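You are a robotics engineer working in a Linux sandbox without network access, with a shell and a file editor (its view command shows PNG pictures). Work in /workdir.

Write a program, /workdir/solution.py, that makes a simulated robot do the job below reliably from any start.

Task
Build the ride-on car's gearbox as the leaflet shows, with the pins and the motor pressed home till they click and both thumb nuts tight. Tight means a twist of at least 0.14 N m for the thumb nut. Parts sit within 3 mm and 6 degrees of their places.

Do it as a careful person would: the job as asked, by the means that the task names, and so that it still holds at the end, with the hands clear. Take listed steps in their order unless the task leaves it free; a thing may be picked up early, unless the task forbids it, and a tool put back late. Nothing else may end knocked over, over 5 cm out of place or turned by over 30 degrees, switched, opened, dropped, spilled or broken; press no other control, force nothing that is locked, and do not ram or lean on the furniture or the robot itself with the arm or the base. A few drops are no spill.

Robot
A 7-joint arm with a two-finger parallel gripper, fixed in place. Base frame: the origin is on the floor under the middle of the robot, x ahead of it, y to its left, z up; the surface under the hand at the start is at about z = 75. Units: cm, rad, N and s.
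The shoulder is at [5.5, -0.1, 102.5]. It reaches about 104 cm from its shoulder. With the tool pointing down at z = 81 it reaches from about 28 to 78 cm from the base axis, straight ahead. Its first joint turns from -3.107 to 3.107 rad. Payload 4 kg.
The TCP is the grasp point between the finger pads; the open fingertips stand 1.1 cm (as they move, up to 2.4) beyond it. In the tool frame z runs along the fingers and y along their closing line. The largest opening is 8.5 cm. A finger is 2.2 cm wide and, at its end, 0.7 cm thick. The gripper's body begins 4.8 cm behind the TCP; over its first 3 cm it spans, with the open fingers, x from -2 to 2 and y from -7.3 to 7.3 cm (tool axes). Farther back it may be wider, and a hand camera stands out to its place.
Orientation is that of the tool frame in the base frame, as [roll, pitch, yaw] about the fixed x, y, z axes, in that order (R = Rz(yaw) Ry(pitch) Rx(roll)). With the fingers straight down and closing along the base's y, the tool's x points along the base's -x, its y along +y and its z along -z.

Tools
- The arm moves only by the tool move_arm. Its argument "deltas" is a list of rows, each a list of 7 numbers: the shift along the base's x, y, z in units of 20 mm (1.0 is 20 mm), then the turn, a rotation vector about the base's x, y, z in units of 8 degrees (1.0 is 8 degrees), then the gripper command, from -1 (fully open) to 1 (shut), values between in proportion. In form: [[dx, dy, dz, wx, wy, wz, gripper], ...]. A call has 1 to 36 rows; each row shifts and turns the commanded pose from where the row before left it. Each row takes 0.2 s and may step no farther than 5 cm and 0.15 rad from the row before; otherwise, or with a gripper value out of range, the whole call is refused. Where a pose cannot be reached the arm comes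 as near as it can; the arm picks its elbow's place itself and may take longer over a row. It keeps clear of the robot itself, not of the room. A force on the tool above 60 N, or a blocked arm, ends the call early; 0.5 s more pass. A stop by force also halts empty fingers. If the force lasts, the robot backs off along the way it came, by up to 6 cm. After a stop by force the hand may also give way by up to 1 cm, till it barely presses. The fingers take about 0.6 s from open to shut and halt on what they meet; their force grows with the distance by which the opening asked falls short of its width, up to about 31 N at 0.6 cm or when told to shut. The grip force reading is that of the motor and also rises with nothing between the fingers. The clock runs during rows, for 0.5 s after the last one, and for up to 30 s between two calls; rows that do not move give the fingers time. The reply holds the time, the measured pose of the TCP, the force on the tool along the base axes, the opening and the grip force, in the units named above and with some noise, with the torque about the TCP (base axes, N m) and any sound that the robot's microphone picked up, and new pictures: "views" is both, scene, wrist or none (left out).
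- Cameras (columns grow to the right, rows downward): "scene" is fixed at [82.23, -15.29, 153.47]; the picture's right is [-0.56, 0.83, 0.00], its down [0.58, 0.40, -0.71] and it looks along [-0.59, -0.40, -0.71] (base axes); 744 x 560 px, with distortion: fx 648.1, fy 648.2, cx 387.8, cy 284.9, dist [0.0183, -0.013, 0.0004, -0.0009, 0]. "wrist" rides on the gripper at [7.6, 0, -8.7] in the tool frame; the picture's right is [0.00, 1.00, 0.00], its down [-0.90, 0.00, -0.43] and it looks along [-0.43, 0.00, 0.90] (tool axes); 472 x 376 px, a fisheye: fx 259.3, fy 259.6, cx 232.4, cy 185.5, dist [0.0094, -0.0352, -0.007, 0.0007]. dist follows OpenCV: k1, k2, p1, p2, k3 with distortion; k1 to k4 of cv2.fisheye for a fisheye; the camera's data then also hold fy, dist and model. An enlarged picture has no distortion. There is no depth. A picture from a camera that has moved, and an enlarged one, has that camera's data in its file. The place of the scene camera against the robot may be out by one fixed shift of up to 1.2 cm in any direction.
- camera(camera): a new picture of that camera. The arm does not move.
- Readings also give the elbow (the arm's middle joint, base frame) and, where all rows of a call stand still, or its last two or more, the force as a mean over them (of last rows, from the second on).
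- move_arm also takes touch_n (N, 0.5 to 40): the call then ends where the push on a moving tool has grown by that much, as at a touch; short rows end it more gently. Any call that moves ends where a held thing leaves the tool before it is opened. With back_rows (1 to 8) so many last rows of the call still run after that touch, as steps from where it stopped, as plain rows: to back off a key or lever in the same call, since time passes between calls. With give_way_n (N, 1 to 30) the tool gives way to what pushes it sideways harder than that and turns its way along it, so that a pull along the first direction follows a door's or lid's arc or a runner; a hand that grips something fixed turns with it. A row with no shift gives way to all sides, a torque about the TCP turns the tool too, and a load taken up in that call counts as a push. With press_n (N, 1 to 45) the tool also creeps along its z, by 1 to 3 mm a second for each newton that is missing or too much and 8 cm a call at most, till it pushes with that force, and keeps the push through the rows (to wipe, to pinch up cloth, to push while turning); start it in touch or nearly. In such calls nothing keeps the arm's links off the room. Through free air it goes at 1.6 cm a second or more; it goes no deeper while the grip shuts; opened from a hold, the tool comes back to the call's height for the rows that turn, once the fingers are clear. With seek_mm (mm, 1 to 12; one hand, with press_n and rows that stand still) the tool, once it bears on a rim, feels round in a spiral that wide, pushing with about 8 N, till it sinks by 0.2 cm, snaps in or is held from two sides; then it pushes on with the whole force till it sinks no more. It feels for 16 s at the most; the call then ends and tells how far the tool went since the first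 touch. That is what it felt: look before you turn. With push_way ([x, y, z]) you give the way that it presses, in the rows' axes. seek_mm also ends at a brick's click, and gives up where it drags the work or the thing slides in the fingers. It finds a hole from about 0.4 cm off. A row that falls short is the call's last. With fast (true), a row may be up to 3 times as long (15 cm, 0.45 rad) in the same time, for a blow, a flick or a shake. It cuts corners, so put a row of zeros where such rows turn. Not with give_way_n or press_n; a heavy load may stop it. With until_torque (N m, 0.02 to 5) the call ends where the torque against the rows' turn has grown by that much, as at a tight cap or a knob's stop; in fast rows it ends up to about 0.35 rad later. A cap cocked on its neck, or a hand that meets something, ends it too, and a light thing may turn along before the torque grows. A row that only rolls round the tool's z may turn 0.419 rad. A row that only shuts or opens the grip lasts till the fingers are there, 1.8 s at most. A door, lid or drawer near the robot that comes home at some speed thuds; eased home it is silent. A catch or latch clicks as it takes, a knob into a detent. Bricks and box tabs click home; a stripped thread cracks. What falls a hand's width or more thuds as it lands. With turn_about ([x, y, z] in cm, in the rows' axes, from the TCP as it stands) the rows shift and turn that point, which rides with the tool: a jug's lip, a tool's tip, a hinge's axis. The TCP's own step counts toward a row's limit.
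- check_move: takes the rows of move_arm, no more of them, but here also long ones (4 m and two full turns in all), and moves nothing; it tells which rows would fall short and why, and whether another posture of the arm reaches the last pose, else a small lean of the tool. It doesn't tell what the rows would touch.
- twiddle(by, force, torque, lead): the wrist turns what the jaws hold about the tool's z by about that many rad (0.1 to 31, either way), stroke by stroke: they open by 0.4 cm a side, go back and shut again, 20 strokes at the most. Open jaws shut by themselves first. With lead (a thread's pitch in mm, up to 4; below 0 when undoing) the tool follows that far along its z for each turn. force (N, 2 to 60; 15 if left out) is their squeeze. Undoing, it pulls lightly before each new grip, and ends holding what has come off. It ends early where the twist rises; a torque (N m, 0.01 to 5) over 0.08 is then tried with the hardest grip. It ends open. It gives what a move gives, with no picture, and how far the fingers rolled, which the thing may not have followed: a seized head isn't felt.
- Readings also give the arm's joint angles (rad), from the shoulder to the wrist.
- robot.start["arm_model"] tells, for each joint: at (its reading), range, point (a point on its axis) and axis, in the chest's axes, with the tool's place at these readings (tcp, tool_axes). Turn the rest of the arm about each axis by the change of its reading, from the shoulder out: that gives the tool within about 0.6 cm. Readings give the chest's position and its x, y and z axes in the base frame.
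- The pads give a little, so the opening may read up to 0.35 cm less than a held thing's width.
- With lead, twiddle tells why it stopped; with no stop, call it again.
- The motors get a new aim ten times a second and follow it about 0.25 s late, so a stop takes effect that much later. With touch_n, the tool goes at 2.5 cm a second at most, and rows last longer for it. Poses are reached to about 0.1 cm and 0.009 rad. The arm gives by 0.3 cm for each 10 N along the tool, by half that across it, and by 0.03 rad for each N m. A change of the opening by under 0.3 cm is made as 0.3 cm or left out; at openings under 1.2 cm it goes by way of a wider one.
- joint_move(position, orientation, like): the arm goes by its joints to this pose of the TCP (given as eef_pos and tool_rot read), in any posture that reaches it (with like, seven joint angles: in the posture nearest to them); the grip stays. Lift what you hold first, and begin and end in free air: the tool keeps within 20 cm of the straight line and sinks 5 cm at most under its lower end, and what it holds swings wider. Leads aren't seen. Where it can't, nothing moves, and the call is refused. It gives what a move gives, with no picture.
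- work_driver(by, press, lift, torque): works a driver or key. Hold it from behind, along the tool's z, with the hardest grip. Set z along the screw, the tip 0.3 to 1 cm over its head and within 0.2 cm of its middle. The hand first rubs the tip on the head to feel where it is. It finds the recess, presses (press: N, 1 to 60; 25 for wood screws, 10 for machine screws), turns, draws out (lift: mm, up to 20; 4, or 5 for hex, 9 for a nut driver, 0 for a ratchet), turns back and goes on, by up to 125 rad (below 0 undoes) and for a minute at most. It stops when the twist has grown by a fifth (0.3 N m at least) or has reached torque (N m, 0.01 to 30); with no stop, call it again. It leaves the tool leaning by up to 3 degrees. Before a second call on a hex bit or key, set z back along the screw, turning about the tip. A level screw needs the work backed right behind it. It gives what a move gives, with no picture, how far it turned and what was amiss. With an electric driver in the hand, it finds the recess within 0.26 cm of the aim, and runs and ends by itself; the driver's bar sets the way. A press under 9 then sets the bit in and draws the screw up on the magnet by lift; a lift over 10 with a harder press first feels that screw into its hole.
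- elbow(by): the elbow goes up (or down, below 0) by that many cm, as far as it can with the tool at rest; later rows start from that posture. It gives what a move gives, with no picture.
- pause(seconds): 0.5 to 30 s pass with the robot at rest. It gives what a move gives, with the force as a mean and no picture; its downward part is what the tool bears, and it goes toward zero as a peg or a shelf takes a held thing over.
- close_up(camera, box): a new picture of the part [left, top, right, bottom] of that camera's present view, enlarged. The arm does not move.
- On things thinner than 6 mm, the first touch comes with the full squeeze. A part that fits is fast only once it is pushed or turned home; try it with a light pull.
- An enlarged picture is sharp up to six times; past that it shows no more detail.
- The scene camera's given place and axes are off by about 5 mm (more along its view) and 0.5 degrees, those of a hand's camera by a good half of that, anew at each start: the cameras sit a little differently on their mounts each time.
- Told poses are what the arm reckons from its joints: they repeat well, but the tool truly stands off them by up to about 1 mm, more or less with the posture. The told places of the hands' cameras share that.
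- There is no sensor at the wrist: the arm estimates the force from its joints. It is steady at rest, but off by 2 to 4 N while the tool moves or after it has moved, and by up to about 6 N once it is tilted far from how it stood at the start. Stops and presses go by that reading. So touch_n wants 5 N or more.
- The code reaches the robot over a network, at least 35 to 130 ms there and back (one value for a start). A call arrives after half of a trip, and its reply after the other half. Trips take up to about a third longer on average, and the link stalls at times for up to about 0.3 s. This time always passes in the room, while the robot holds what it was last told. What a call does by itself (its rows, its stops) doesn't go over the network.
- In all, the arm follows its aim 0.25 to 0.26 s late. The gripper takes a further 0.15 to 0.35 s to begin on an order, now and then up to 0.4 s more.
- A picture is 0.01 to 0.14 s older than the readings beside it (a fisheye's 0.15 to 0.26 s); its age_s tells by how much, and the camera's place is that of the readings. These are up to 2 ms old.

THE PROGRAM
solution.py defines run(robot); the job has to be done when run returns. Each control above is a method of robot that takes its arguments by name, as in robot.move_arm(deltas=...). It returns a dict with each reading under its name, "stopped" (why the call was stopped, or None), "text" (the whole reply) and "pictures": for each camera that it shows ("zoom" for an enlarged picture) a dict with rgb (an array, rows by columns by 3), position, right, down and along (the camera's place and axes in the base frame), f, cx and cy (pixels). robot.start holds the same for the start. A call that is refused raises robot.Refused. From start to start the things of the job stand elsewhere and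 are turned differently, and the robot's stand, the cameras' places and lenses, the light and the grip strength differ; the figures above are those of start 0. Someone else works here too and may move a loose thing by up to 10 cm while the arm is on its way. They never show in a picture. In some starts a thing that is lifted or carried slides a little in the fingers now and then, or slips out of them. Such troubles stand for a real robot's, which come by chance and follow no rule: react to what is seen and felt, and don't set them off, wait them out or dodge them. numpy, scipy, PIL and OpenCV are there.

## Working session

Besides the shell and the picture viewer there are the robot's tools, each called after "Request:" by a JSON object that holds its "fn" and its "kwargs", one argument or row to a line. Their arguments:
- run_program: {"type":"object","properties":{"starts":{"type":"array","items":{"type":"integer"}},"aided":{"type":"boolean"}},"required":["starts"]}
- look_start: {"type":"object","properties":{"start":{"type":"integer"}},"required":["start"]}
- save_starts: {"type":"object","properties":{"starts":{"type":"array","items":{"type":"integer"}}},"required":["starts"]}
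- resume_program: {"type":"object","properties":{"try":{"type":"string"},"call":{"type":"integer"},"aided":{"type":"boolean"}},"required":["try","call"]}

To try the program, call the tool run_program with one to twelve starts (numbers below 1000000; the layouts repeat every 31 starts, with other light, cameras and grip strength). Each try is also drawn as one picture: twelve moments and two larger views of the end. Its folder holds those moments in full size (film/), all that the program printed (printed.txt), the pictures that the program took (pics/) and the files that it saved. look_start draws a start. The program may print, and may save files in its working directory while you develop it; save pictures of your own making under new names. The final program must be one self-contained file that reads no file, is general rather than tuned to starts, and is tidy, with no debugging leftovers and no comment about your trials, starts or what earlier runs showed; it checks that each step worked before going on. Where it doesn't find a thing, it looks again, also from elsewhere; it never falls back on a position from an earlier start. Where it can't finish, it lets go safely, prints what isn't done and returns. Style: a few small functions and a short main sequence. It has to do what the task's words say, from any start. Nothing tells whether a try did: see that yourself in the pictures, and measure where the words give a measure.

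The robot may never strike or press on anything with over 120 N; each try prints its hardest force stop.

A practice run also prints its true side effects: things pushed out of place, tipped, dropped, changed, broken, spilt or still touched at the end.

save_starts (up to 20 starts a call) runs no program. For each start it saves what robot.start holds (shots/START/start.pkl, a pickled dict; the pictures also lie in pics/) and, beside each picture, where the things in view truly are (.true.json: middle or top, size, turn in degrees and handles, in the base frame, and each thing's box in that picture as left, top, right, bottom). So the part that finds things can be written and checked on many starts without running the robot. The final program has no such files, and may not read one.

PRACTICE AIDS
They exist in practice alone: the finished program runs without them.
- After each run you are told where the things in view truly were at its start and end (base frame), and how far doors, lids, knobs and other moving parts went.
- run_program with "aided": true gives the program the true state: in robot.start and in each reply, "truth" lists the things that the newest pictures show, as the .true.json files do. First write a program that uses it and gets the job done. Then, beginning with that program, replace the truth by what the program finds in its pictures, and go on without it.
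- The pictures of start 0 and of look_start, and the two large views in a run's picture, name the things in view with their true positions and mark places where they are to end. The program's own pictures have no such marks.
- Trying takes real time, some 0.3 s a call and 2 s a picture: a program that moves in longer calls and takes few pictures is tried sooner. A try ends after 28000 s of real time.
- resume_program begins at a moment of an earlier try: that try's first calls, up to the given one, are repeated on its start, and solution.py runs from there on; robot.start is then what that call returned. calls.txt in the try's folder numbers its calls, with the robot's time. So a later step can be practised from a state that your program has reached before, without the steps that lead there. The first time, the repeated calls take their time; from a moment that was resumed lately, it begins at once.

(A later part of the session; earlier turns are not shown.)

Request:
{"fn": "run_program", "kwargs": {
  "starts": [0,1,2,4,5,6,7,8,10,12,16,18],
  "aided": true
}}

```text
start 0: the program ran to its end; ended at 250 s after 115 calls; force stops 0; side effects: none; picture: runs/021_start0/film.png
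truly, at the start (base frame, cm): output gear middle [3.8, -67.6, 77.4], turned 161.0 degrees; blue gear middle [-2.8, -44.1, 76.5], turned 141.0 degrees; orange gear middle [13.7, -45.1, 77.7], turned 161.0 degrees; green gear middle [13.9, -55.6, 77.6], turned -42.0 degrees; gearbox cover middle [60.7, -61.4, 78.8], turned 93.0 degrees; steel pin middle [58.2, -49.3, 79.0], turned 180.0 degrees; steel pin middle [54.8, -49.3, 79.0], turned 180.0 degrees; steel pin middle [51.4, -49.3, 79.0], turned 180.0 degrees; steel pin middle [48.0, -49.3, 79.0], turned 180.0 degrees; thumb nut middle [30.7, -46.4, 77.0], turned -28.0 degrees; thumb nut middle [46.2, -41.7, 77.0], turned -146.0 degrees; drive motor middle [51.0, -66.9, 79.7], turned 54.0 degrees; gearbox case middle [31.9, -55.5, 79.9], turned 180.0 degrees; gearbox job board middle [32.0, -55.5, 77.1], turned 180.0 degrees; toy gearbox leaflet middle [15.2, -83.2, 88.3], turned -180.0 degrees
truly, at the end (base frame, cm): output gear middle [3.8, -67.6, 77.4], turned 161.0 degrees; blue gear middle [-2.8, -44.1, 76.5], turned 141.0 degrees; orange gear middle [13.7, -45.1, 77.7], turned 161.0 degrees; green gear middle [13.9, -55.6, 77.6], turned -42.0 degrees; gearbox cover middle [60.7, -61.4, 78.8], turned 93.0 degrees; steel pin middle [58.2, -49.3, 79.0], turned 176.0 degrees; steel pin middle [43.7, -50.5, 76.6], turned 107.0 degrees; steel pin middle [47.6, -53.7, 76.6], turned -65.0 degrees; steel pin middle [43.5, -53.8, 76.6], turned 156.0 degrees; thumb nut middle [30.7, -46.4, 77.0], turned -28.0 degrees; thumb nut middle [46.2, -41.7, 77.0], turned -146.0 degrees; drive motor middle [51.0, -66.9, 79.7], turned 54.0 degrees; gearbox case middle [31.9, -55.5, 79.9], turned 180.0 degrees; gearbox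 job board middle [32.0, -55.5, 77.1], turned 180.0 degrees; screwdriver middle [56.3, -74.3, 75.8], turned -160.0 degrees; test button middle [42.0, -80.0, 77.0], slid to -0.0 (shut 0.0, open 0.3)
truly, parts that move: test button slides from 0 (shut) to 3 (open) mm: -0 at the start, -0 to -0 on the way, -0 at the end
pin 1 it slipped out of the fingers
pin 2 it slipped out of the fingers
pin 3 it slipped out of the fingers
pin 4 it slipped out of the fingers

start 1: the program ran to its end; ended at 283 s after 118 calls; force stops 0; side effects: none; picture: runs/021_start1/film.png
truly, at the start (base frame, cm): output gear middle [26.9, -32.9, 77.4], turned -111.0 degrees; blue gear middle [33.2, -16.6, 77.7], turned -9.0 degrees; orange gear middle [38.8, -27.6, 77.7], turned -50.0 degrees; green gear middle [56.4, -24.5, 77.6], turned 106.0 degrees; gearbox cover middle [73.3, -8.2, 79.0], turned -88.0 degrees; steel pin middle [61.9, 6.3, 79.0], turned -135.0 degrees; steel pin middle [59.5, 3.9, 79.0], turned -135.0 degrees; steel pin middle [57.1, 1.5, 79.0], turned -135.0 degrees; steel pin middle [54.7, -0.9, 79.0], turned -135.0 degrees; thumb nut middle [40.0, -4.8, 77.0], turned 176.0 degrees; thumb nut middle [60.5, 12.1, 77.0], turned 173.0 degrees; drive motor middle [59.5, -2.2, 79.7], turned 24.0 degrees; toy gearbox leaflet middle [50.2, -50.5, 88.3], turned -136.0 degrees; gearbox case middle [47.7, -16.7, 79.9], turned -135.0 degrees; gearbox job board middle [47.7, -16.6, 77.1], turned -135.0 degrees
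truly, at the end (base frame, cm): output gear middle [26.9, -32.9, 77.4], turned -111.0 degrees; blue gear middle [33.2, -16.6, 77.7], turned -9.0 degrees; orange gear middle [38.8, -27.6, 77.7], turned -50.0 degrees; green gear middle [56.4, -24.5, 77.6], turned 106.0 degrees; gearbox cover middle [73.3, -8.2, 79.0], turned -88.0 degrees; steel pin middle [64.1, 6.3, 77.9], turned -55.0 degrees; steel pin middle [49.2, -4.4, 76.6], turned -148.0 degrees; steel pin middle [47.7, -17.4, 76.9], turned 159.0 degrees; steel pin middle [52.2, -12.6, 76.9], turned 155.0 degrees; thumb nut middle [40.0, -4.8, 77.0], turned 176.0 degrees; thumb nut middle [60.5, 12.1, 77.0], turned 173.0 degrees; drive motor middle [59.5, -2.2, 79.7], turned 24.0 degrees; gearbox case middle [47.7, -16.7, 79.9], turned -135.0 degrees; gearbox job board middle [47.7, -16.6, 77.1], turned -135.0 degrees; screwdriver middle [78.2, -12.6, 75.8], turned -115.0 degrees; test button middle [72.1, -26.9, 77.0], slid to -0.0 (shut 0.0, open 0.3)
truly, parts that move: test button slides from 0 (shut) to 3 (open) mm: -0 at the start, -0 to -0 on the way, -0 at the end
pin 1 it slipped out of the fingers
pin 2 it slipped out of the fingers
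pin 3 it slipped out of the fingers
pin 4 it slipped out of the fingers

start 2: the program ran to its end; ended at 257 s after 116 calls; force stops 0; side effects: none; picture: runs/021_start2/film.png
truly, at the start (base frame, cm): output gear middle [47.7, -53.0, 77.4], turned 43.0 degrees; blue gear middle [40.1, -23.5, 76.4], turned 90.0 degrees; orange gear middle [51.6, -35.1, 77.7], turned -157.0 degrees; green gear middle [33.4, -30.2, 76.3], turned 89.0 degrees; gearbox cover middle [86.5, -17.2, 79.0], turned -29.0 degrees; steel pin middle [76.0, -0.8, 79.0], turned -135.0 degrees; steel pin middle [73.6, -3.2, 79.0], turned -135.0 degrees; steel pin middle [71.2, -5.6, 79.0], turned -135.0 degrees; steel pin middle [68.8, -8.0, 79.0], turned -135.0 degrees; thumb nut middle [49.4, -18.3, 77.0], turned 60.0 degrees; thumb nut middle [75.5, -5.5, 77.0], turned -90.0 degrees; drive motor middle [77.3, -26.4, 79.7], turned 35.0 degrees
truly, at the end (base frame, cm): output gear middle [47.7, -53.0, 77.4], turned 43.0 degrees; blue gear middle [40.1, -23.5, 76.4], turned 90.0 degrees; orange gear middle [51.6, -35.1, 77.7], turned -157.0 degrees; green gear middle [33.4, -30.2, 76.3], turned 89.0 degrees; gearbox cover middle [86.5, -17.2, 79.0], turned -29.0 degrees; steel pin middle [74.2, -5.8, 77.5], turned 130.0 degrees; steel pin middle [73.6, -3.1, 79.0], turned -121.0 degrees; steel pin middle [61.9, -25.6, 76.9], turned -98.0 degrees; steel pin middle [66.6, -9.2, 77.7], turned 51.0 degrees; thumb nut middle [49.4, -18.3, 77.0], turned 60.0 degrees; thumb nut middle [75.6, -5.5, 77.1], turned -89.0 degrees; drive motor middle [77.3, -26.4, 79.7], turned 35.0 degrees; gearbox case middle [61.8, -23.8, 79.9], turned -135.0 degrees; gearbox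 job board middle [61.9, -23.7, 77.1], turned -135.0 degrees; test button middle [86.3, -33.9, 77.0], slid to -0.0 (shut 0.0, open 0.3); screwdriver middle [92.3, -19.7, 75.8], turned -115.0 degrees
truly, parts that move: test button slides from 0 (shut) to 3 (open) mm: -0 at the start, -0 to -0 on the way, -0 at the end
pin 1 it slipped out of the fingers
pin 2 it slipped out of the fingers
pin 3 it slipped out of the fingers
pin 4 it slipped out of the fingers

start 4: the program ran to its end; ended at 283 s after 118 calls; force stops 0; side effects: none; picture: runs/021_start4/film.png
truly, at the start (base frame, cm): output gear middle [29.8, -42.1, 77.4], turned -169.0 degrees; blue gear middle [14.2, -32.6, 76.4], turned -107.0 degrees; orange gear middle [56.7, -24.3, 77.7], turned -69.0 degrees; green gear middle [27.6, -14.8, 76.3], turned -113.0 degrees; gearbox cover middle [71.8, 4.2, 78.8], turned 53.0 degrees; steel pin middle [61.9, 6.3, 79.0], turned -135.0 degrees; steel pin middle [59.5, 3.9, 79.0], turned -135.0 degrees; steel pin middle [57.1, 1.5, 79.0], turned -135.0 degrees; steel pin middle [54.7, -0.9, 79.0], turned -135.0 degrees; thumb nut middle [61.6, -4.0, 77.0], turned 99.0 degrees; thumb nut middle [42.0, -7.8, 77.0], turned 157.0 degrees; drive motor middle [65.1, -14.3, 79.7], turned 35.0 degrees; toy gearbox leaflet middle [49.4, -53.4, 88.3], turned -135.0 degrees; gearbox case middle [47.7, -16.7, 79.9], turned -135.0 degrees; gearbox job board middle [47.7, -16.6, 77.1], turned -135.0 degrees; test button middle [72.1, -26.9, 77.0], slid to -0.0 (shut 0.0, open 0.3)
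truly, at the end (base frame, cm): output gear middle [29.8, -42.1, 77.4], turned -169.0 degrees; blue gear middle [14.2, -32.6, 76.4], turned -107.0 degrees; orange gear middle [56.7, -24.3, 77.7], turned -69.0 degrees; green gear middle [27.6, -14.8, 76.3], turned -113.0 degrees; gearbox cover middle [71.8, 4.2, 78.8], turned 53.0 degrees; steel pin middle [42.4, -19.2, 76.9], turned -85.0 degrees; steel pin middle [48.2, -14.9, 76.9], turned -20.0 degrees; steel pin middle [50.4, -16.4, 76.9], turned -37.0 degrees; steel pin middle [51.0, -13.3, 81.0], turned -180.0 degrees; thumb nut middle [61.6, -4.0, 77.0], turned 99.0 degrees; thumb nut middle [42.0, -7.8, 77.0], turned 157.0 degrees; drive motor middle [65.1, -14.3, 79.7], turned 35.0 degrees; gearbox case middle [47.7, -16.7, 79.9], turned -135.0 degrees; gearbox job board middle [47.7, -16.6, 77.1], turned -135.0 degrees; toy gearbox leaflet middle [49.4, -53.4, 88.3], turned -135.0 degrees; test button middle [72.1, -26.9, 77.0], slid to -0.0 (shut 0.0, open 0.3)
truly, parts that move: test button slides from 0 (shut) to 3 (open) mm: -0 at the start, -0 to -0 on the way, -0 at the end
pin 1 it slipped out of the fingers
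pin 2 it slipped out of the fingers
pin 3 it slipped out of the fingers
pin 4 it slipped out of the fingers

start 5: the program ran to its end; ended at 271 s after 117 calls; force stops 0; side effects: none; picture: runs/021_start5/film.png
truly, at the start (base frame, cm): output gear middle [34.6, -41.4, 77.4], turned 119.0 degrees; blue gear middle [41.2, -22.7, 76.4], turned -99.0 degrees; orange gear middle [39.5, -50.7, 76.4], turned -36.0 degrees; green gear middle [50.0, -36.5, 77.6], turned -62.0 degrees; gearbox cover middle [88.3, -12.1, 79.0], turned 126.0 degrees; steel pin middle [76.0, -0.8, 79.0], turned -135.0 degrees; steel pin middle [73.6, -3.2, 79.0], turned -135.0 degrees; steel pin middle [71.2, -5.6, 79.0], turned -135.0 degrees; steel pin middle [68.8, -8.0, 79.0], turned -135.0 degrees; thumb nut middle [56.2, -17.9, 77.0], turned 136.0 degrees; thumb nut middle [75.3, -27.9, 77.0], turned 85.0 degrees; drive motor middle [69.8, -39.5, 77.6], turned 117.0 degrees
truly, at the end (base frame, cm): output gear middle [34.6, -41.4, 77.4], turned 119.0 degrees; blue gear middle [41.2, -22.7, 76.4], turned -99.0 degrees; orange gear middle [39.5, -50.7, 76.4], turned -36.0 degrees; green gear middle [50.0, -36.5, 77.6], turned -62.0 degrees; gearbox cover middle [88.3, -12.1, 79.0], turned 126.0 degrees; steel pin middle [63.7, -21.3, 76.9], turned -149.0 degrees; steel pin middle [58.9, -22.1, 76.9], turned -30.0 degrees; steel pin middle [63.1, -24.0, 80.6], turned 105.0 degrees; steel pin middle [66.7, -14.0, 77.8], turned 172.0 degrees; thumb nut middle [56.2, -17.9, 77.0], turned 136.0 degrees; thumb nut middle [75.3, -27.9, 77.0], turned 85.0 degrees; drive motor middle [69.8, -39.5, 77.6], turned 117.0 degrees; gearbox case middle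 [61.8, -23.8, 79.9], turned -135.0 degrees; gearbox job board middle [61.9, -23.7, 77.1], turned -135.0 degrees; toy gearbox leaflet middle [69.4, -55.3, 88.3], turned -135.0 degrees; test button middle [86.3, -33.9, 77.0], slid to -0.0 (shut 0.0, open 0.3)
truly, parts that move: test button slides from 0 (shut) to 3 (open) mm: -0 at the start, -0 to -0 on the way, -0 at the end
pin 1 it slipped out of the fingers
pin 2 it slipped out of the fingers
pin 3 it slipped out of the fingers
pin 4 it slipped out of the fingers

start 6: the program ran to its end; ended at 269 s after 117 calls; force stops 0; side effects: none; picture: runs/021_start6/film.png
truly, at the start (base frame, cm): output gear middle [46.5, -52.8, 77.4], turned -28.0 degrees; blue gear middle [49.2, -40.4, 77.7], turned 102.0 degrees; orange gear middle [63.7, -47.0, 77.7], turned -109.0 degrees; green gear middle [53.2, -25.0, 77.6], turned -154.0 degrees; gearbox cover middle [96.1, -14.1, 78.6], turned -53.0 degrees; steel pin middle [79.6, -4.3, 79.0], turned -135.0 degrees; steel pin middle [77.1, -6.7, 79.0], turned -135.0 degrees; steel pin middle [74.7, -9.1, 79.0], turned -135.0 degrees; steel pin middle [72.3, -11.5, 79.0], turned -135.0 degrees; thumb nut middle [65.0, -15.3, 77.0], turned -33.0 degrees; thumb nut middle [59.9, -20.3, 77.0], turned -176.0 degrees; drive motor middle [42.5, -45.0, 79.7], turned -94.0 degrees
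truly, at the end (base frame, cm): output gear middle [46.5, -52.8, 77.4], turned -28.0 degrees; blue gear middle [49.2, -40.4, 77.7], turned 102.0 degrees; orange gear middle [63.7, -47.0, 77.7], turned -109.0 degrees; green gear middle [53.2, -25.0, 77.6], turned -154.0 degrees; gearbox cover middle [96.1, -14.1, 78.6], turned -53.0 degrees; steel pin middle [64.9, -26.9, 76.9], turned -22.0 degrees; steel pin middle [64.3, -25.1, 76.9], turned 127.0 degrees; steel pin middle [66.5, -25.6, 76.9], turned 146.0 degrees; steel pin middle [72.3, -11.5, 79.0], turned -133.0 degrees; thumb nut middle [65.0, -15.3, 77.0], turned -33.0 degrees; thumb nut middle [59.9, -20.3, 77.0], turned -176.0 degrees; drive motor middle [42.5, -45.0, 79.7], turned -94.0 degrees; gearbox case middle [65.3, -27.3, 79.9], turned -135.0 degrees; gearbox job board middle [65.4, -27.2, 77.1], turned -135.0 degrees; toy gearbox leaflet middle [72.7, -58.4, 88.3], turned -134.0 degrees; test button middle [89.8, -37.5, 77.0], slid to -0.0 (shut 0.0, open 0.3)
truly, parts that move: test button slides from 0 (shut) to 3 (open) mm: -0 at the start, -0 to -0 on the way, -0 at the end
pin 1 it slipped out of the fingers
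pin 2 it slipped out of the fingers
pin 3 it slipped out of the fingers
pin 4 it slipped out of the fingers

start 7: the program ran to its end; ended at 259 s after 117 calls; force stops 0; side effects: none; picture: runs/021_start7/film.png
truly, at the start (base frame, cm): output gear middle [36.2, -46.1, 77.1], turned -124.0 degrees; blue gear middle [29.2, -33.3, 77.7], turned 161.0 degrees; orange gear middle [28.6, -13.9, 76.4], turned 124.0 degrees; green gear middle [24.6, -24.2, 77.6], turned -71.0 degrees; gearbox cover middle [71.3, -11.9, 78.8], turned 41.0 degrees; steel pin middle [65.4, 9.8, 79.0], turned -135.0 degrees; steel pin middle [63.0, 7.4, 79.0], turned -135.0 degrees; steel pin middle [60.6, 5.0, 79.0], turned -135.0 degrees; steel pin middle [58.2, 2.6, 79.0], turned -135.0 degrees; thumb nut middle [36.1, -11.0, 77.0], turned -44.0 degrees; thumb nut middle [68.2, 19.2, 75.6], turned 104.0 degrees; drive motor middle [47.8, -4.2, 79.7], turned -77.0 degrees; gearbox case middle [51.2, -13.1, 79.9], turned -135.0 degrees; gearbox job board middle [51.3, -13.1, 77.1], turned -135.0 degrees
truly, at the end (base frame, cm): output gear middle [36.2, -46.1, 77.1], turned -124.0 degrees; blue gear middle [29.2, -33.3, 77.7], turned 161.0 degrees; orange gear middle [28.6, -13.9, 76.4], turned 124.0 degrees; green gear middle [24.6, -24.2, 77.6], turned -71.0 degrees; gearbox cover middle [71.3, -11.9, 78.8], turned 41.0 degrees; steel pin middle [57.6, -3.5, 77.2], turned 165.0 degrees; steel pin middle [58.7, -4.4, 76.6], turned 47.0 degrees; steel pin middle [55.2, -1.1, 76.6], turned 98.0 degrees; steel pin middle [56.0, 6.8, 76.6], turned -85.0 degrees; thumb nut middle [36.1, -11.0, 77.0], turned -44.0 degrees; thumb nut middle [68.2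, 19.2, 75.6], turned 104.0 degrees; drive motor middle [47.8, -4.2, 79.7], turned -77.0 degrees; gearbox case middle [51.2, -13.1, 79.9], turned -135.0 degrees; gearbox job board middle [51.3, -13.1, 77.1], turned -135.0 degrees; test button middle [75.7, -23.3, 77.0], slid to -0.0 (shut 0.0, open 0.3); tester spring middle [79.3, -23.4, 77.5], slid to -0.0 (shut 0.0, open 0.3)
truly, parts that move: test button slides from 0 (shut) to 3 (open) mm: -0 at the start, -0 to -0 on the way, -0 at the end; tester spring slides from 0 (shut) to 3 (open) mm: -0 at the start, -0 to -0 on the way, -0 at the end
pin 1 it slipped out of the fingers
pin 2 it slipped out of the fingers
pin 3 it slipped out of the fingers
pin 4 it slipped out of the fingers

start 8: the program ran to its end; ended at 270 s after 115 calls; force stops 0; side effects: none; picture: runs/021_start8/film.png
truly, at the start (base frame, cm): output gear middle [41.1, -43.3, 77.2], turned 133.0 degrees; blue gear middle [53.3, -2.8, 76.5], turned 130.0 degrees; orange gear middle [49.6, -13.3, 77.7], turned 13.0 degrees; green gear middle [28.6, -32.3, 76.3], turned 118.0 degrees; gearbox cover middle [86.9, 0.8, 78.8], turned 117.0 degrees; steel pin middle [76.0, 6.3, 79.0], turned -135.0 degrees; steel pin middle [73.6, 3.9, 79.0], turned -135.0 degrees; steel pin middle [71.2, 1.5, 79.0], turned -135.0 degrees; steel pin middle [68.8, -0.9, 79.0], turned -135.0 degrees; thumb nut middle [54.1, -25.7, 77.0], turned -176.0 degrees; thumb nut middle [80.8, -22.0, 75.6], turned -44.0 degrees; drive motor middle [40.5, -21.6, 79.7], turned -57.0 degrees; gearbox case middle [61.8, -16.7, 79.9], turned -135.0 degrees; gearbox job board middle [61.9, -16.6, 77.1], turned -135.0 degrees
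truly, at the end (base frame, cm): output gear middle [41.1, -43.3, 77.2], turned 133.0 degrees; blue gear middle [53.3, -2.8, 76.5], turned 130.0 degrees; orange gear middle [49.6, -13.3, 77.7], turned 13.0 degrees; green gear middle [28.6, -32.3, 76.3], turned 118.0 degrees; gearbox cover middle [86.9, 0.8, 78.8], turned 117.0 degrees; steel pin middle [76.0, 6.4, 79.0], turned -132.0 degrees; steel pin middle [67.6, -6.7, 76.6], turned 131.0 degrees; steel pin middle [65.6, -6.1, 76.6], turned -48.0 degrees; thumb nut middle [54.1, -25.7, 77.0], turned -176.0 degrees; thumb nut middle [80.8, -22.0, 75.6], turned -44.0 degrees; drive motor middle [40.5, -21.6, 79.7], turned -57.0 degrees; gearbox case middle [61.8, -16.7, 79.9], turned -135.0 degrees; gearbox job board middle [61.9, -16.6, 77.1], turned -135.0 degrees; screwdriver middle [92.3, -12.6, 75.8], turned -115.0 degrees; test button middle [86.3, -26.9, 77.0], slid to -0.0 (shut 0.0, open 0.3); battery tester middle [89.1, -29.7, 76.5], turned -135.0 degrees
truly, parts that move: test button slides from 0 (shut) to 3 (open) mm: -0 at the start, -0 to -0 on the way, -0 at the end
pin 1 it slipped out of the fingers
pin 2 it slipped out of the fingers
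pin 3 it slipped out of the fingers
pin 4 it slipped out of the fingers

start 10: the program ran to its end; ended at 249 s after 114 calls; force stops 0; side effects: none; picture: runs/021_start10/film.png
truly, at the start (base frame, cm): output gear middle [32.4, -35.1, 77.1], turned 60.0 degrees; blue gear middle [38.1, -15.9, 77.7], turned -176.0 degrees; orange gear middle [54.8, -29.6, 77.7], turned -67.0 degrees; green gear middle [48.7, -23.3, 77.6], turned 101.0 degrees; gearbox cover middle [81.5, -2.7, 78.8], turned -93.0 degrees; steel pin middle [72.5, 9.8, 79.0], turned -135.0 degrees; steel pin middle [70.1, 7.4, 79.0], turned -135.0 degrees; steel pin middle [67.7, 5.0, 79.0], turned -135.0 degrees; steel pin middle [65.3, 2.6, 79.0], turned -135.0 degrees; thumb nut middle [67.2, -16.8, 77.0], turned -104.0 degrees; thumb nut middle [61.0, -21.6, 77.0], turned 139.0 degrees; drive motor middle [57.6, -1.8, 79.7], turned 105.0 degrees; gearbox case middle [58.3, -13.1, 79.9], turned -135.0 degrees; gearbox job board middle [58.3, -13.1, 77.1], turned -135.0 degrees
truly, at the end (base frame, cm): output gear middle [32.4, -35.1, 77.1], turned 60.0 degrees; blue gear middle [38.1, -15.9, 77.7], turned -176.0 degrees; orange gear middle [54.8, -29.6, 77.7], turned -67.0 degrees; green gear middle [48.7, -23.3, 77.6], turned 101.0 degrees; gearbox cover middle [81.5, -2.7, 78.8], turned -93.0 degrees; steel pin middle [65.2, -2.4, 77.1], turned -47.0 degrees; steel pin middle [70.0, 7.4, 79.0], turned -112.0 degrees; steel pin middle [67.3, 3.9, 80.6], turned -132.0 degrees; steel pin middle [66.2, -4.3, 76.6], turned -141.0 degrees; thumb nut middle [67.2, -16.8, 77.0], turned -104.0 degrees; thumb nut middle [61.0, -21.6, 77.0], turned 139.0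 degrees; drive motor middle [57.6, -1.8, 79.7], turned 105.0 degrees; gearbox case middle [58.3, -13.1, 79.9], turned -135.0 degrees; gearbox job board middle [58.3, -13.1, 77.1], turned -135.0 degrees; test button middle [82.7, -23.3, 77.0], slid to -0.0 (shut 0.0, open 0.3); tester spring middle [86.4, -23.4, 77.5], slid to -0.0 (shut 0.0, open 0.3)
truly, parts that move: test button slides from 0 (shut) to 3 (open) mm: -0 at the start, -0 to -0 on the way, -0 at the end; tester spring slides from 0 (shut) to 3 (open) mm: -0 at the start, -0 to -0 on the way, -0 at the end
pin 1 it slipped out of the fingers
pin 2 it slipped out of the fingers
pin 3 it slipped out of the fingers
pin 4 it slipped out of the fingers

start 12: the program ran to its end; ended at 267 s after 119 calls; force stops 0; side effects: none; picture: runs/021_start12/film.png
truly, at the start (base frame, cm): output gear middle [35.8, -38.7, 77.1], turned -150.0 degrees; blue gear middle [41.6, -18.0, 77.7], turned -20.0 degrees; orange gear middle [44.2, -27.5, 77.7], turned 162.0 degrees; green gear middle [26.9, -23.9, 77.6], turned 49.0 degrees; gearbox cover middle [78.5, -2.4, 79.0], turned 171.0 degrees; steel pin middle [68.9, 13.4, 79.0], turned -135.0 degrees; steel pin middle [66.5, 11.0, 79.0], turned -135.0 degrees; steel pin middle [64.1, 8.6, 79.0], turned -135.0 degrees; steel pin middle [61.7, 6.2, 79.0], turned -135.0 degrees; thumb nut middle [47.7, -4.1, 77.0], turned -52.0 degrees; thumb nut middle [51.5, 4.3, 77.0], turned 157.0 degrees; drive motor middle [68.7, 6.7, 79.7], turned -108.0 degrees; toy gearbox leaflet middle [60.9, -40.6, 88.3], turned -137.0 degrees; artificial plant middle [26.0, -70.6, 78.1], turned -174.0 degrees
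truly, at the end (base frame, cm): output gear middle [35.8, -38.7, 77.1], turned -150.0 degrees; blue gear middle [41.6, -18.0, 77.7], turned -20.0 degrees; orange gear middle [44.2, -27.5, 77.7], turned 162.0 degrees; green gear middle [26.9, -23.9, 77.6], turned 49.0 degrees; gearbox cover middle [78.5, -2.4, 79.0], turned 171.0 degrees; steel pin middle [53.8, -13.2, 76.9], turned -55.0 degrees; steel pin middle [66.5, 11.0, 79.0], turned -134.0 degrees; steel pin middle [64.8, 3.2, 76.6], turned -139.0 degrees; steel pin middle [59.1, -3.9, 78.7], turned 164.0 degrees; thumb nut middle [47.7, -4.1, 77.0], turned -52.0 degrees; thumb nut middle [51.5, 4.3, 77.0], turned 157.0 degrees; drive motor middle [68.7, 6.7, 79.7], turned -108.0 degrees; gearbox case middle [54.7, -9.6, 79.9], turned -135.0 degrees; gearbox job board middle [54.8, -9.5, 77.1], turned -135.0 degrees; toy gearbox leaflet middle [60.9, -40.6, 88.3], turned -137.0 degrees; test button middle [79.2, -19.8, 77.0], slid to -0.0 (shut 0.0, open 0.3)
truly, parts that move: test button slides from 0 (shut) to 3 (open) mm: -0 at the start, -0 to -0 on the way, -0 at the end
pin 1 it slipped out of the fingers
pin 2 it slipped out of the fingers
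pin 3 it slipped out of the fingers
pin 4 it slipped out of the fingers

start 16: the program ran to its end; ended at 263 s after 117 calls; force stops 0; side effects: none; picture: runs/021_start16/film.png
truly, at the start (base frame, cm): output gear middle [69.7, -29.4, 77.4], turned -55.0 degrees; blue gear middle [61.0, -41.3, 77.7], turned 124.0 degrees; orange gear middle [47.8, -22.9, 77.7], turned 132.0 degrees; green gear middle [32.8, -43.3, 76.3], turned -21.0 degrees; gearbox cover middle [79.6, -15.8, 78.8], turned 142.0 degrees; steel pin middle [76.0, -0.8, 79.0], turned -135.0 degrees; steel pin middle [73.6, -3.2, 79.0], turned -135.0 degrees; steel pin middle [71.2, -5.6, 79.0], turned -135.0 degrees; steel pin middle [68.8, -8.0, 79.0], turned -135.0 degrees; thumb nut middle [73.8, 6.3, 77.0], turned 8.0 degrees; thumb nut middle [88.0, 0.2, 75.6], turned 60.0 degrees; drive motor middle [47.4, -37.5, 79.7], turned 110.0 degrees
truly, at the end (base frame, cm): output gear middle [69.7, -29.4, 77.4], turned -55.0 degrees; blue gear middle [61.0, -41.3, 77.7], turned 124.0 degrees; orange gear middle [47.8, -22.9, 77.7], turned 132.0 degrees; green gear middle [32.8, -43.3, 76.3], turned -21.0 degrees; gearbox cover middle [79.6, -15.8, 78.8], turned 142.0 degrees; steel pin middle [64.8, -23.9, 76.9], turned -12.0 degrees; steel pin middle [62.0, -24.9, 76.9], turned 25.0 degrees; steel pin middle [71.2, -5.6, 79.0], turned -146.0 degrees; steel pin middle [63.9, -19.5, 76.9], turned 162.0 degrees; thumb nut middle [73.8, 6.3, 77.0], turned 8.0 degrees; thumb nut middle [88.0, 0.2, 75.6], turned 60.0 degrees; drive motor middle [47.4, -37.5, 79.7], turned 110.0 degrees; gearbox case middle [61.8, -23.8, 79.9], turned -135.0 degrees; gearbox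 job board middle [61.9, -23.7, 77.1], turned -135.0 degrees; toy gearbox leaflet middle [69.2, -55.3, 88.3], turned -135.0 degrees; test button middle [86.3, -33.9, 77.0], slid to -0.0 (shut 0.0, open 0.3)
truly, parts that move: test button slides from 0 (shut) to 3 (open) mm: -0 at the start, -0 to -0 on the way, -0 at the end
pin 1 it slipped out of the fingers
pin 2 it slipped out of the fingers
pin 3 it slipped out of the fingers
pin 4 it slipped out of the fingers

start 18: the program ran to its end; ended at 250 s after 116 calls; force stops 0; side effects: none; picture: runs/021_start18/film.png
truly, at the start (base frame, cm): output gear middle [-1.5, -55.3, 77.3], turned 24.0 degrees; blue gear middle [37.8, -34.8, 76.5], turned -29.0 degrees; orange gear middle [11.0, -46.8, 77.7], turned 34.0 degrees; green gear middle [4.3, -37.2, 77.6], turned 106.0 degrees; gearbox cover middle [57.4, -59.7, 79.0], turned 94.0 degrees; steel pin middle [58.2, -44.3, 79.0], turned -180.0 degrees; steel pin middle [54.8, -44.3, 79.0], turned -180.0 degrees; steel pin middle [51.4, -44.3, 79.0], turned -180.0 degrees; steel pin middle [48.0, -44.3, 79.0], turned -180.0 degrees; thumb nut middle [56.5, -40.8, 77.0], turned 55.0 degrees; thumb nut middle [58.5, -35.0, 75.6], turned 141.0 degrees; drive motor middle [2.7, -64.0, 79.7], turned 122.0 degrees; toy gearbox leaflet middle [15.0, -78.0, 88.3], turned 180.0 degrees
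truly, at the end (base frame, cm): output gear middle [-1.5, -55.3, 77.3], turned 23.0 degrees; blue gear middle [37.8, -34.8, 76.5], turned -29.0 degrees; orange gear middle [11.0, -46.8, 77.7], turned 34.0 degrees; green gear middle [4.3, -37.2, 77.6], turned 106.0 degrees; gearbox cover middle [57.4, -59.7, 79.0], turned 94.0 degrees; steel pin middle [50.9, -46.7, 76.6], turned 103.0 degrees; steel pin middle [54.8, -44.2, 79.0], turned -168.0 degrees; steel pin middle [50.8, -44.5, 80.6], turned 174.0 degrees; steel pin middle [43.6, -43.8, 76.6], turned -113.0 degrees; thumb nut middle [56.5, -40.8, 77.0], turned 55.0 degrees; thumb nut middle [58.5, -35.0, 75.6], turned 141.0 degrees; drive motor middle [2.7, -64.0, 79.7], turned 122.0 degrees; gearbox case middle [31.9, -50.5, 79.9], turned 180.0 degrees; gearbox job board middle [32.0, -50.5, 77.1], turned 180.0 degrees; test button middle [42.0, -75.0, 77.0], slid to -0.0 (shut 0.0, open 0.3); screwdriver middle [56.3, -69.2, 75.8], turned -160.0 degrees
truly, parts that move: test button slides from 0 (shut) to 3 (open) mm: -0 at the start, -0 to -0 on the way, -0 at the end
pin 1 it slipped out of the fingers
pin 2 it slipped out of the fingers
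pin 3 it slipped out of the fingers
pin 4 it slipped out of the fingers
```

```bash
cd /workdir; wc -l dev/src/*.py; cat dev/src/1_models.py
```

```text
  305 dev/src/1_models.py
  308 dev/src/2_vision.py
  206 dev/src/3_arm.py
  652 dev/src/4_job.py
 1471 total
"""Builds the ride-on car's gearbox: four pins, four gears, cover, two thumb nuts, motor.

Each thing is modelled as a few rounded prisms. That one model gives the edges to match in
the pictures, tells what hides what, and keeps the hand clear of it.
Units are cm, rad and N. Poses are 4x4 matrices, in the base frame unless said otherwise.
"""
from collections import namedtuple
from functools import lru_cache

import cv2
import numpy as np
from numpy.lib.stride_tricks import sliding_window_view
from numpy.linalg import inv, norm
from scipy.spatial.transform import Rotation


class Setback(Exception):
    """A step did not work out."""


# ---------------------------------------------------------------- poses

X, Y, Z = np.eye(3)


def pose(position=(0, 0, 0), turn=(0, 0, 0)):
    """Poses from positions and rotation vectors."""
    position, turn = np.broadcast_arrays(np.asarray(position, float), np.asarray(turn, float))
    poses = np.tile(np.eye(4), position.shape[:-1] + (1, 1))
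    rotations = Rotation.from_rotvec(turn.reshape(-1, 3).copy()).as_matrix()
    poses[..., :3, :3] = rotations.reshape(position.shape + (3,))
    poses[..., :3, 3] = position
    return poses


def about(axis, angles):
    return pose(turn=np.multiply.outer(angles, axis))


def apply(poses, points):
    return points @ np.swapaxes(poses[..., :3, :3], -1, -2) + poses[..., None, :3, 3]


def point(poses, local):
    return poses[..., :3, :3] @ np.asarray(local, float) + poses[..., :3, 3]


def difference(start, end):
    """The shift and the rotation vector that lead from one pose to another."""
    turn = Rotation.from_matrix(end[:3, :3] @ start[:3, :3].T).as_rotvec()
    return np.r_[end[:3, 3] - start[:3, 3], turn]


def nudged(start, step):
    """The pose shifted by step[:3] and turned about its own origin by step[3:]."""
    end = pose(turn=step[3:]) @ start
    end[:3, 3] = start[:3, 3] + step[:3]
    return end


def raised(poses, height):
    return pose(np.multiply.outer(height, Z)) @ poses


def tilt(poses):
    """The angle between a pose's z and the upright."""
    return np.arccos(np.clip(poses[..., 2, 2], -1, 1))


def swing(start, end):
    """The rotation vector of the shortest turn between two unit vectors."""
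    axis = np.cross(start, end)
    sine = norm(axis, axis=-1, keepdims=True)
    return axis / (sine + 1e-12) * np.arctan2(sine, np.sum(start * end, -1, keepdims=True))


def grid(*axes):
    return np.stack(np.meshgrid(*axes, indexing='ij'), -1).reshape(-1, len(axes))


def circle(count):
    return np.arange(count) * 2 * np.pi / count


DOWN = about(X, np.pi)


# ---------------------------------------------------------------- shapes

# A rectangle grown by a radius, standing from low to high. Its edges name the lines that
# show in pictures: top, bottom, sides, inner top. Painted ones have the shape's colour.
Prism = namedtuple('Prism', 'x y half_x half_y radius low high wall edges painted')
# Where the pads may close on a part, and from which headings round its axis.
Handle = namedtuple('Handle', 'x y width low high headings cost', defaults=(circle(24), 0))
# Log red/green, log blue/green and log brightness, less those of the board's wood.
Colour = namedtuple('Colour', 'mean spread')


def rod(radius, low, high, edges='', at=(0, 0), wall=999, painted=True):
    return Prism(*at, 0, 0, radius, low, high, wall, edges, painted)


def block(half_x, half_y, low, high, edges='', at=(0, 0), radius=0, wall=999, painted=True):
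    return Prism(*at, half_x - radius, half_y - radius, radius, low, high, wall, edges, painted)


def ring(radius, height, at=(0, 0)):
    return rod(radius, height, height, 't', at)


def outline(prism, height, spacing, inset=0):
    """Points round a prism at some height, each followed by its tangent."""
    radius, half = prism.radius - inset, np.array([prism.half_x, prism.half_y])
    count = 4 * max(3, round(np.pi / 2 * radius / spacing)) if radius else 0
    normals = np.exp(2j * np.pi * (np.arange(count) + .5) / max(count, 1))[:, None].view(float)
    pieces = [np.c_[np.sign(normals) * half + radius * normals, normals[:, ::-1] * [-1, 1]]]
    for along in np.eye(2)[half > 0]:
        steps = np.linspace(-1, 1, int(2 * half @ along / spacing) + 2)[:, None] * half * along
        for side in (-1, 1):
            pieces.append(np.c_[steps + side * (half + radius) * along[::-1], 0 * steps + along])
    flat = np.concatenate(pieces)
    return np.insert(flat + [prism.x, prism.y, 0, 0], [2, 4], [height, 0], axis=1)


def flanks(prism, eye, spacing):
    """Points and tangents of the two upright lines that bound a prism as seen from the eye."""
    centre, half = np.array([prism.x, prism.y]), np.array([prism.half_x, prism.half_y])
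    heights = np.arange(prism.low + spacing / 2, prism.high, spacing)[:, None]
    lines = []
    for side in (-1, 1):
        corner = centre
        for _ in range(2):
            way = eye[:2] - corner
            angle = np.arctan2(way[1], way[0]) + side * np.arccos(min(1, prism.radius / norm(way)))
            normal = np.array([np.cos(angle), np.sin(angle)])
            corner = centre + np.sign(normal) * half
        lines.append(np.r_[corner + prism.radius * normal, 0, Z] + heights * np.r_[Z, 0, 0, 0])
    return np.concatenate(lines)


class Shape:
    """The model of a thing.

    It is searched for in cells of the size grain. Beyond is a shape whose edges must not show,
    as they would where a long line is mistaken for the thing.
    """

    def __init__(self, prisms, grain=.3, colour=None, handles=(), symmetric=True, beyond=None):
        self.prisms, self.grain, self.colour = prisms, grain, colour
        self.handles, self.symmetric, self.beyond = handles, symmetric, beyond
        solids = [p for p in prisms if p.high > p.low]
        self.table = np.array([p[:8] for p in solids]).T
        self.rims = np.concatenate([np.zeros((0, 6))] + [
            outline(p, height, 1.5 * grain, inset) for p in prisms for key, height, inset in
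            (('t', p.high, 0), ('b', p.low, 0), ('i', p.high, p.wall)) if key in p.edges])
        self.hulls = [(p.painted, self._skin(p, p.high - p.low)) for p in solids]
        self.hull = np.concatenate([hull for _, hull in self.hulls])
        self.skin = np.concatenate([self._skin(p, self._spacing(p)) for p in solids])
        self.centre = (self.hull.min(0) + self.hull.max(0)) / 2
        self.radius = norm(self.hull - self.centre, axis=1).max()

    @staticmethod
    def _spacing(prism):
        return max(.6, (min(prism.half_x, prism.half_y) + prism.radius) * .6)

    def _skin(self, prism, rise):
        heights = np.linspace(prism.low, prism.high, round((prism.high - prism.low) / rise + .49) + 1)
        return np.concatenate([outline(prism, z, self._spacing(prism))[:, :3] for z in heights])

    def edges(self, eye):
        """Points and tangents of the lines to be expected from the eye, hidden ones too."""
        sides = [flanks(p, eye, 1.5 * self.grain) for p in self.prisms if 's' in p.edges]
        return np.concatenate([self.rims] + sides)

    def _section(self, x, y):
        """Signed distances from the prisms' outlines, for x and y taken from their middles."""
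        half_x, half_y, radius = self.table[2:5]
        x, y = abs(x) - half_x, abs(y) - half_y
        return np.hypot(np.maximum(x, 0), np.maximum(y, 0)) + np.minimum(np.maximum(x, y), 0) - radius

    def distance(self, points):
        """The signed distance of points from the shape."""
        x, y, z = np.moveaxis(points, -1, 0)[..., None]
        low, high, wall = self.table[5:]
        across = self._section(x - self.table[0], y - self.table[1])
        across, along = np.maximum(across, -across - wall), np.maximum(low - z, z - high)
        outside = np.hypot(np.maximum(across, 0), np.maximum(along, 0))
        return (outside + np.minimum(np.maximum(across, along), 0)).min(-1)

    def hides(self, points, eye, skin=.015):
        """Which of the points the shape hides from the eye."""
        length = norm(eye - points, axis=1)[:, None]
        dx, dy, dz = ((eye - points) / length + 1e-9).T[..., None]
        x, y, z = points.T[..., None]
        middle_x, middle_y, half_x, half_y, _, low, high, wall = self.table
        x, y = x - middle_x, y - middle_y
        levels = np.array([low + skin - z, high - skin - z]) / dz
        enter, leave = np.maximum(levels.min(0), 0), np.minimum(levels.max(0), length - 3)
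        nearest = [((i * half_x - x) * dx + (j * half_y - y) * dy) / (dx * dx + dy * dy)
                   for i, j in ((0, 0), (1, 1), (1, -1), (-1, 1), (-1, -1))]
        steps = np.clip([enter, leave, *nearest], enter, leave)
        gaps = self._section(x + steps * dx, y + steps * dy)
        return ((enter < leave) & (gaps.min(0) < -skin) & (gaps.max(0) > skin - wall)).any(1)


def fingertip(opening):
    """How far the fingertips stand beyond the TCP."""
    return np.sqrt(5.712 ** 2 - (opening / 2 - .49) ** 2) - 3.27


@lru_cache(maxsize=None)
def hand_shape(opening):
    tip, half = fingertip(opening), opening / 2
    fingers = [prism for side in (-1, 1) for prism in (
        block(1.1, .35, tip - 3.75, tip, at=(0, side * (half + .35))),
        block(.8, .3, tip - 3.75, tip - .6, at=(0, side * (half + 1))),
        block(1.6, 1.4, -3, tip - 3.75, at=(0, side * (half + 1.4))))]
    return Shape(fingers + [
        block(2, min(half + 4.6, 7.3), -4.8, -3, wall=3.6), block(2, 7, -7.8, -4.8),
        rod(3.8, -17, -7.8), block(1.5, 1.5, -11.5, -8.5, at=(8.2, 0)),
        block(1.4, 2.5, -12.5, -8, at=(-5.1, 0)), block(3.6, 4.5, -17, -14, at=(3.6, 0)),
        rod(4.7, -37, -17)])


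def gear_shape(teeth, pinion, wheel, hub, top, colour):
    """A gear of module 1 mm: its pinion below, the wheel, and the hub on top."""
    pitch, (low, high) = teeth / 20, wheel
    prisms = [rod(pitch + .08, low, high, 'tb'), ring(pitch - .42, high), ring(max(.4 * pitch, .81), high),
              rod(hub, high, top, 'tbs'), ring(.27, top), ring(.27, 0)]
    prisms += [rod(pinion / 20 + .08, 0, low, 'bs')] if pinion else []
    handles = [Handle(0, 0, 2 * hub, high, top), Handle(0, 0, 2 * pitch + .2, low, high, cost=3)]
    return Shape(prisms, .03 * pitch + .03, colour, handles)


# The board, the case and the leaflet have their z = 0 on the board, and x toward the motor.
BOARD_Z, BOARD_THICKNESS, CASE_FLOOR = 76.4, 1.4, .3
BOSSES = [(-4.7, 0, 1.2), (-.74, 1.061, 1.2), (1.8, -.717, 2.15), (4.337, .466, 3.08)]
STUDS = [(-1.6, -3.1), (2.4, 3.1)]
RACK = [(x, -6.2) for x in (-16.1, -19.5, -22.9, -26.3)]
MOTOR_AXIS = (6.701, .05)
WOOD = (.17, -.36, 4.8)

# The board comes with the table, the case's floor, and a strip behind it that is left to other things.
BOARD = Shape([block(33, 14, -30, 0, 't'), block(90, 60, -30, -BOARD_THICKNESS),
               block(8.8, 4.2, -30, CASE_FLOOR, radius=2.9), block(24, 10, -BOARD_THICKNESS, 2.2, at=(-28, 33))])
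FITTINGS = Shape(
    [block(6.2, 1.15, 0, 1.35, 't', (-21.2, -6.2), wall=.9), rod(1.9, 0, 2.8, 'ts', (8.8, 10))]
    + [rod(1.1, 0, 1.35, at=hole, wall=.85) for hole in RACK]
    + [rod(.25, 0, 1.5, at=(x, y)) for x in (16.3, 26.3) for y in (-7, 7)]
    + [block(1.05, .55, 0, 1, at=(x, y)) for x in (-4.2, 0, 4.2) for y in (-5, 5)]
    + [block(.55, 1.05, 0, 1, at=(x, 0)) for x in (-9.57, 9.57)])
LEAFLET = Shape([block(21, 15.1, -8, 0, 't', (0, 15.1))], grain=.4)
CASE = Shape(
    [block(9, 4.4, 0, 2.13, 'tbi', radius=3.06, wall=.31)]
    + [prism for x, y, top in BOSSES for prism in (
        rod(.51, .3, top - .14, 'ts', (x, y), wall=.26), ring(.262, top - .14, (x, y)))]
    + [prism for at in STUDS for prism in (
        rod(.465, .3, 5.55, 'ts', at), rod(.24, 5.55, 7.02, 's', at), ring(.155, 7.1, at))],
    .12, Colour((-.2, .39, -.3), (.09, .12, 1)), symmetric=False)
COVER = Shape(
    [block(9, 4.4, 0, 3.62, 'tbs', radius=3.06, wall=.31), block(8.8, 4.2, 3.4, 3.62, radius=2.9),
     block(2.5, .55, 3.62, 4.85, 'tbs', (-.5, 0)),
     rod(1.69, 3.62, 4.62, 'tbsi', MOTOR_AXIS, wall=.254), ring(.71, 3.77, MOTOR_AXIS),
     rod(1.5, 3.62, 3.96, 'tb', (-5.5, 0))] + [ring(.28, 3.62, at) for at in STUDS],
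    .15, Colour((-.12, .19, .2), (.06, .07, .8)),
    [Handle(-.5, 0, 1.2, 3.62, 4.85, circle(2)), Handle(-.5, 0, 5, 3.62, 4.85, circle(2) + np.pi / 2, 1.5),
     Handle(*MOTOR_AXIS, 3.38, 3.62, 4.62, cost=3)], symmetric=False)
PIN = Shape([rod(.25, .1, 5.1, 'tbs'), ring(.15, 5.2), ring(.15, 0)], .06,
            handles=[Handle(0, 0, .5, low, low + 1.7, cost=cost) for low, cost in ((3.5, 0), (2.6, 2), (1.75, 3))],
            beyond=Shape([rod(.25, -1.3, -.2, 's'), rod(.25, 5.4, 6.5, 's')], .06))
NUT = Shape([rod(1.065, .3, 1.3, 'tbs'), rod(.7, 0, .3, 'bs'), ring(.28, 1.3), ring(.28, 0)], .05,
            Colour((.8, .18, -.5), (.3, .2, 1.2)), [Handle(0, 0, 2.16, .3, 1.3)])
MOTOR = Shape(
    [rod(.55, 0, .8, 'tbs', painted=False), rod(.12, .8, 1.6, painted=False),
     rod(.55, 1.6, 1.9, painted=False), rod(1.385, 1.9, 5.85, 'tbs', painted=False),
     rod(1.385, 5.85, 6.35, 'ts'), rod(.41, 6.35, 6.7, 't', painted=False)],
    .09, Colour((-.2, .42, -1.2), (.14, .2, .6)), [Handle(0, 0, 2.77, 3.6, 6.3)])
GEARS = {
    'output gear': gear_shape(68, 0, (0, .8), 1.05, 2.0, Colour((-.15, .29, .5), (.07, .09, .6))),
    'blue gear': gear_shape(50, 14, (.9, 1.7), .65, 2.6, Colour((-.6, .8, -.2), (.2, .25, 1.2))),
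    'orange gear': gear_shape(44, 12, (.9, 1.7), .65, 2.6, Colour((.4, -.44, -.1), (.12, .22, 1.2))),
    'green gear': gear_shape(38, 12, (.9, 1.7), .65, 2.4, Colour((-.8, -.2, -.3), (.25, .25, 1.2)))}


class Body:
    """A thing in the room. Its pose is None till it is found, and in the tool frame while held."""

    def __init__(self, name, shape, seat=None, place=None):
        self.name, self.shape, self.seat, self.pose = name, shape, seat, place
        self.held = False

    def frame(self, tool):
        return tool if self.held else np.eye(4)

    def where(self, tool):
        return self.frame(tool) @ self.pose

    @property
    def centre(self):
        return point(self.pose, self.shape.centre)

    def distance(self, points):
        return self.shape.distance(apply(inv(self.pose), points))
```

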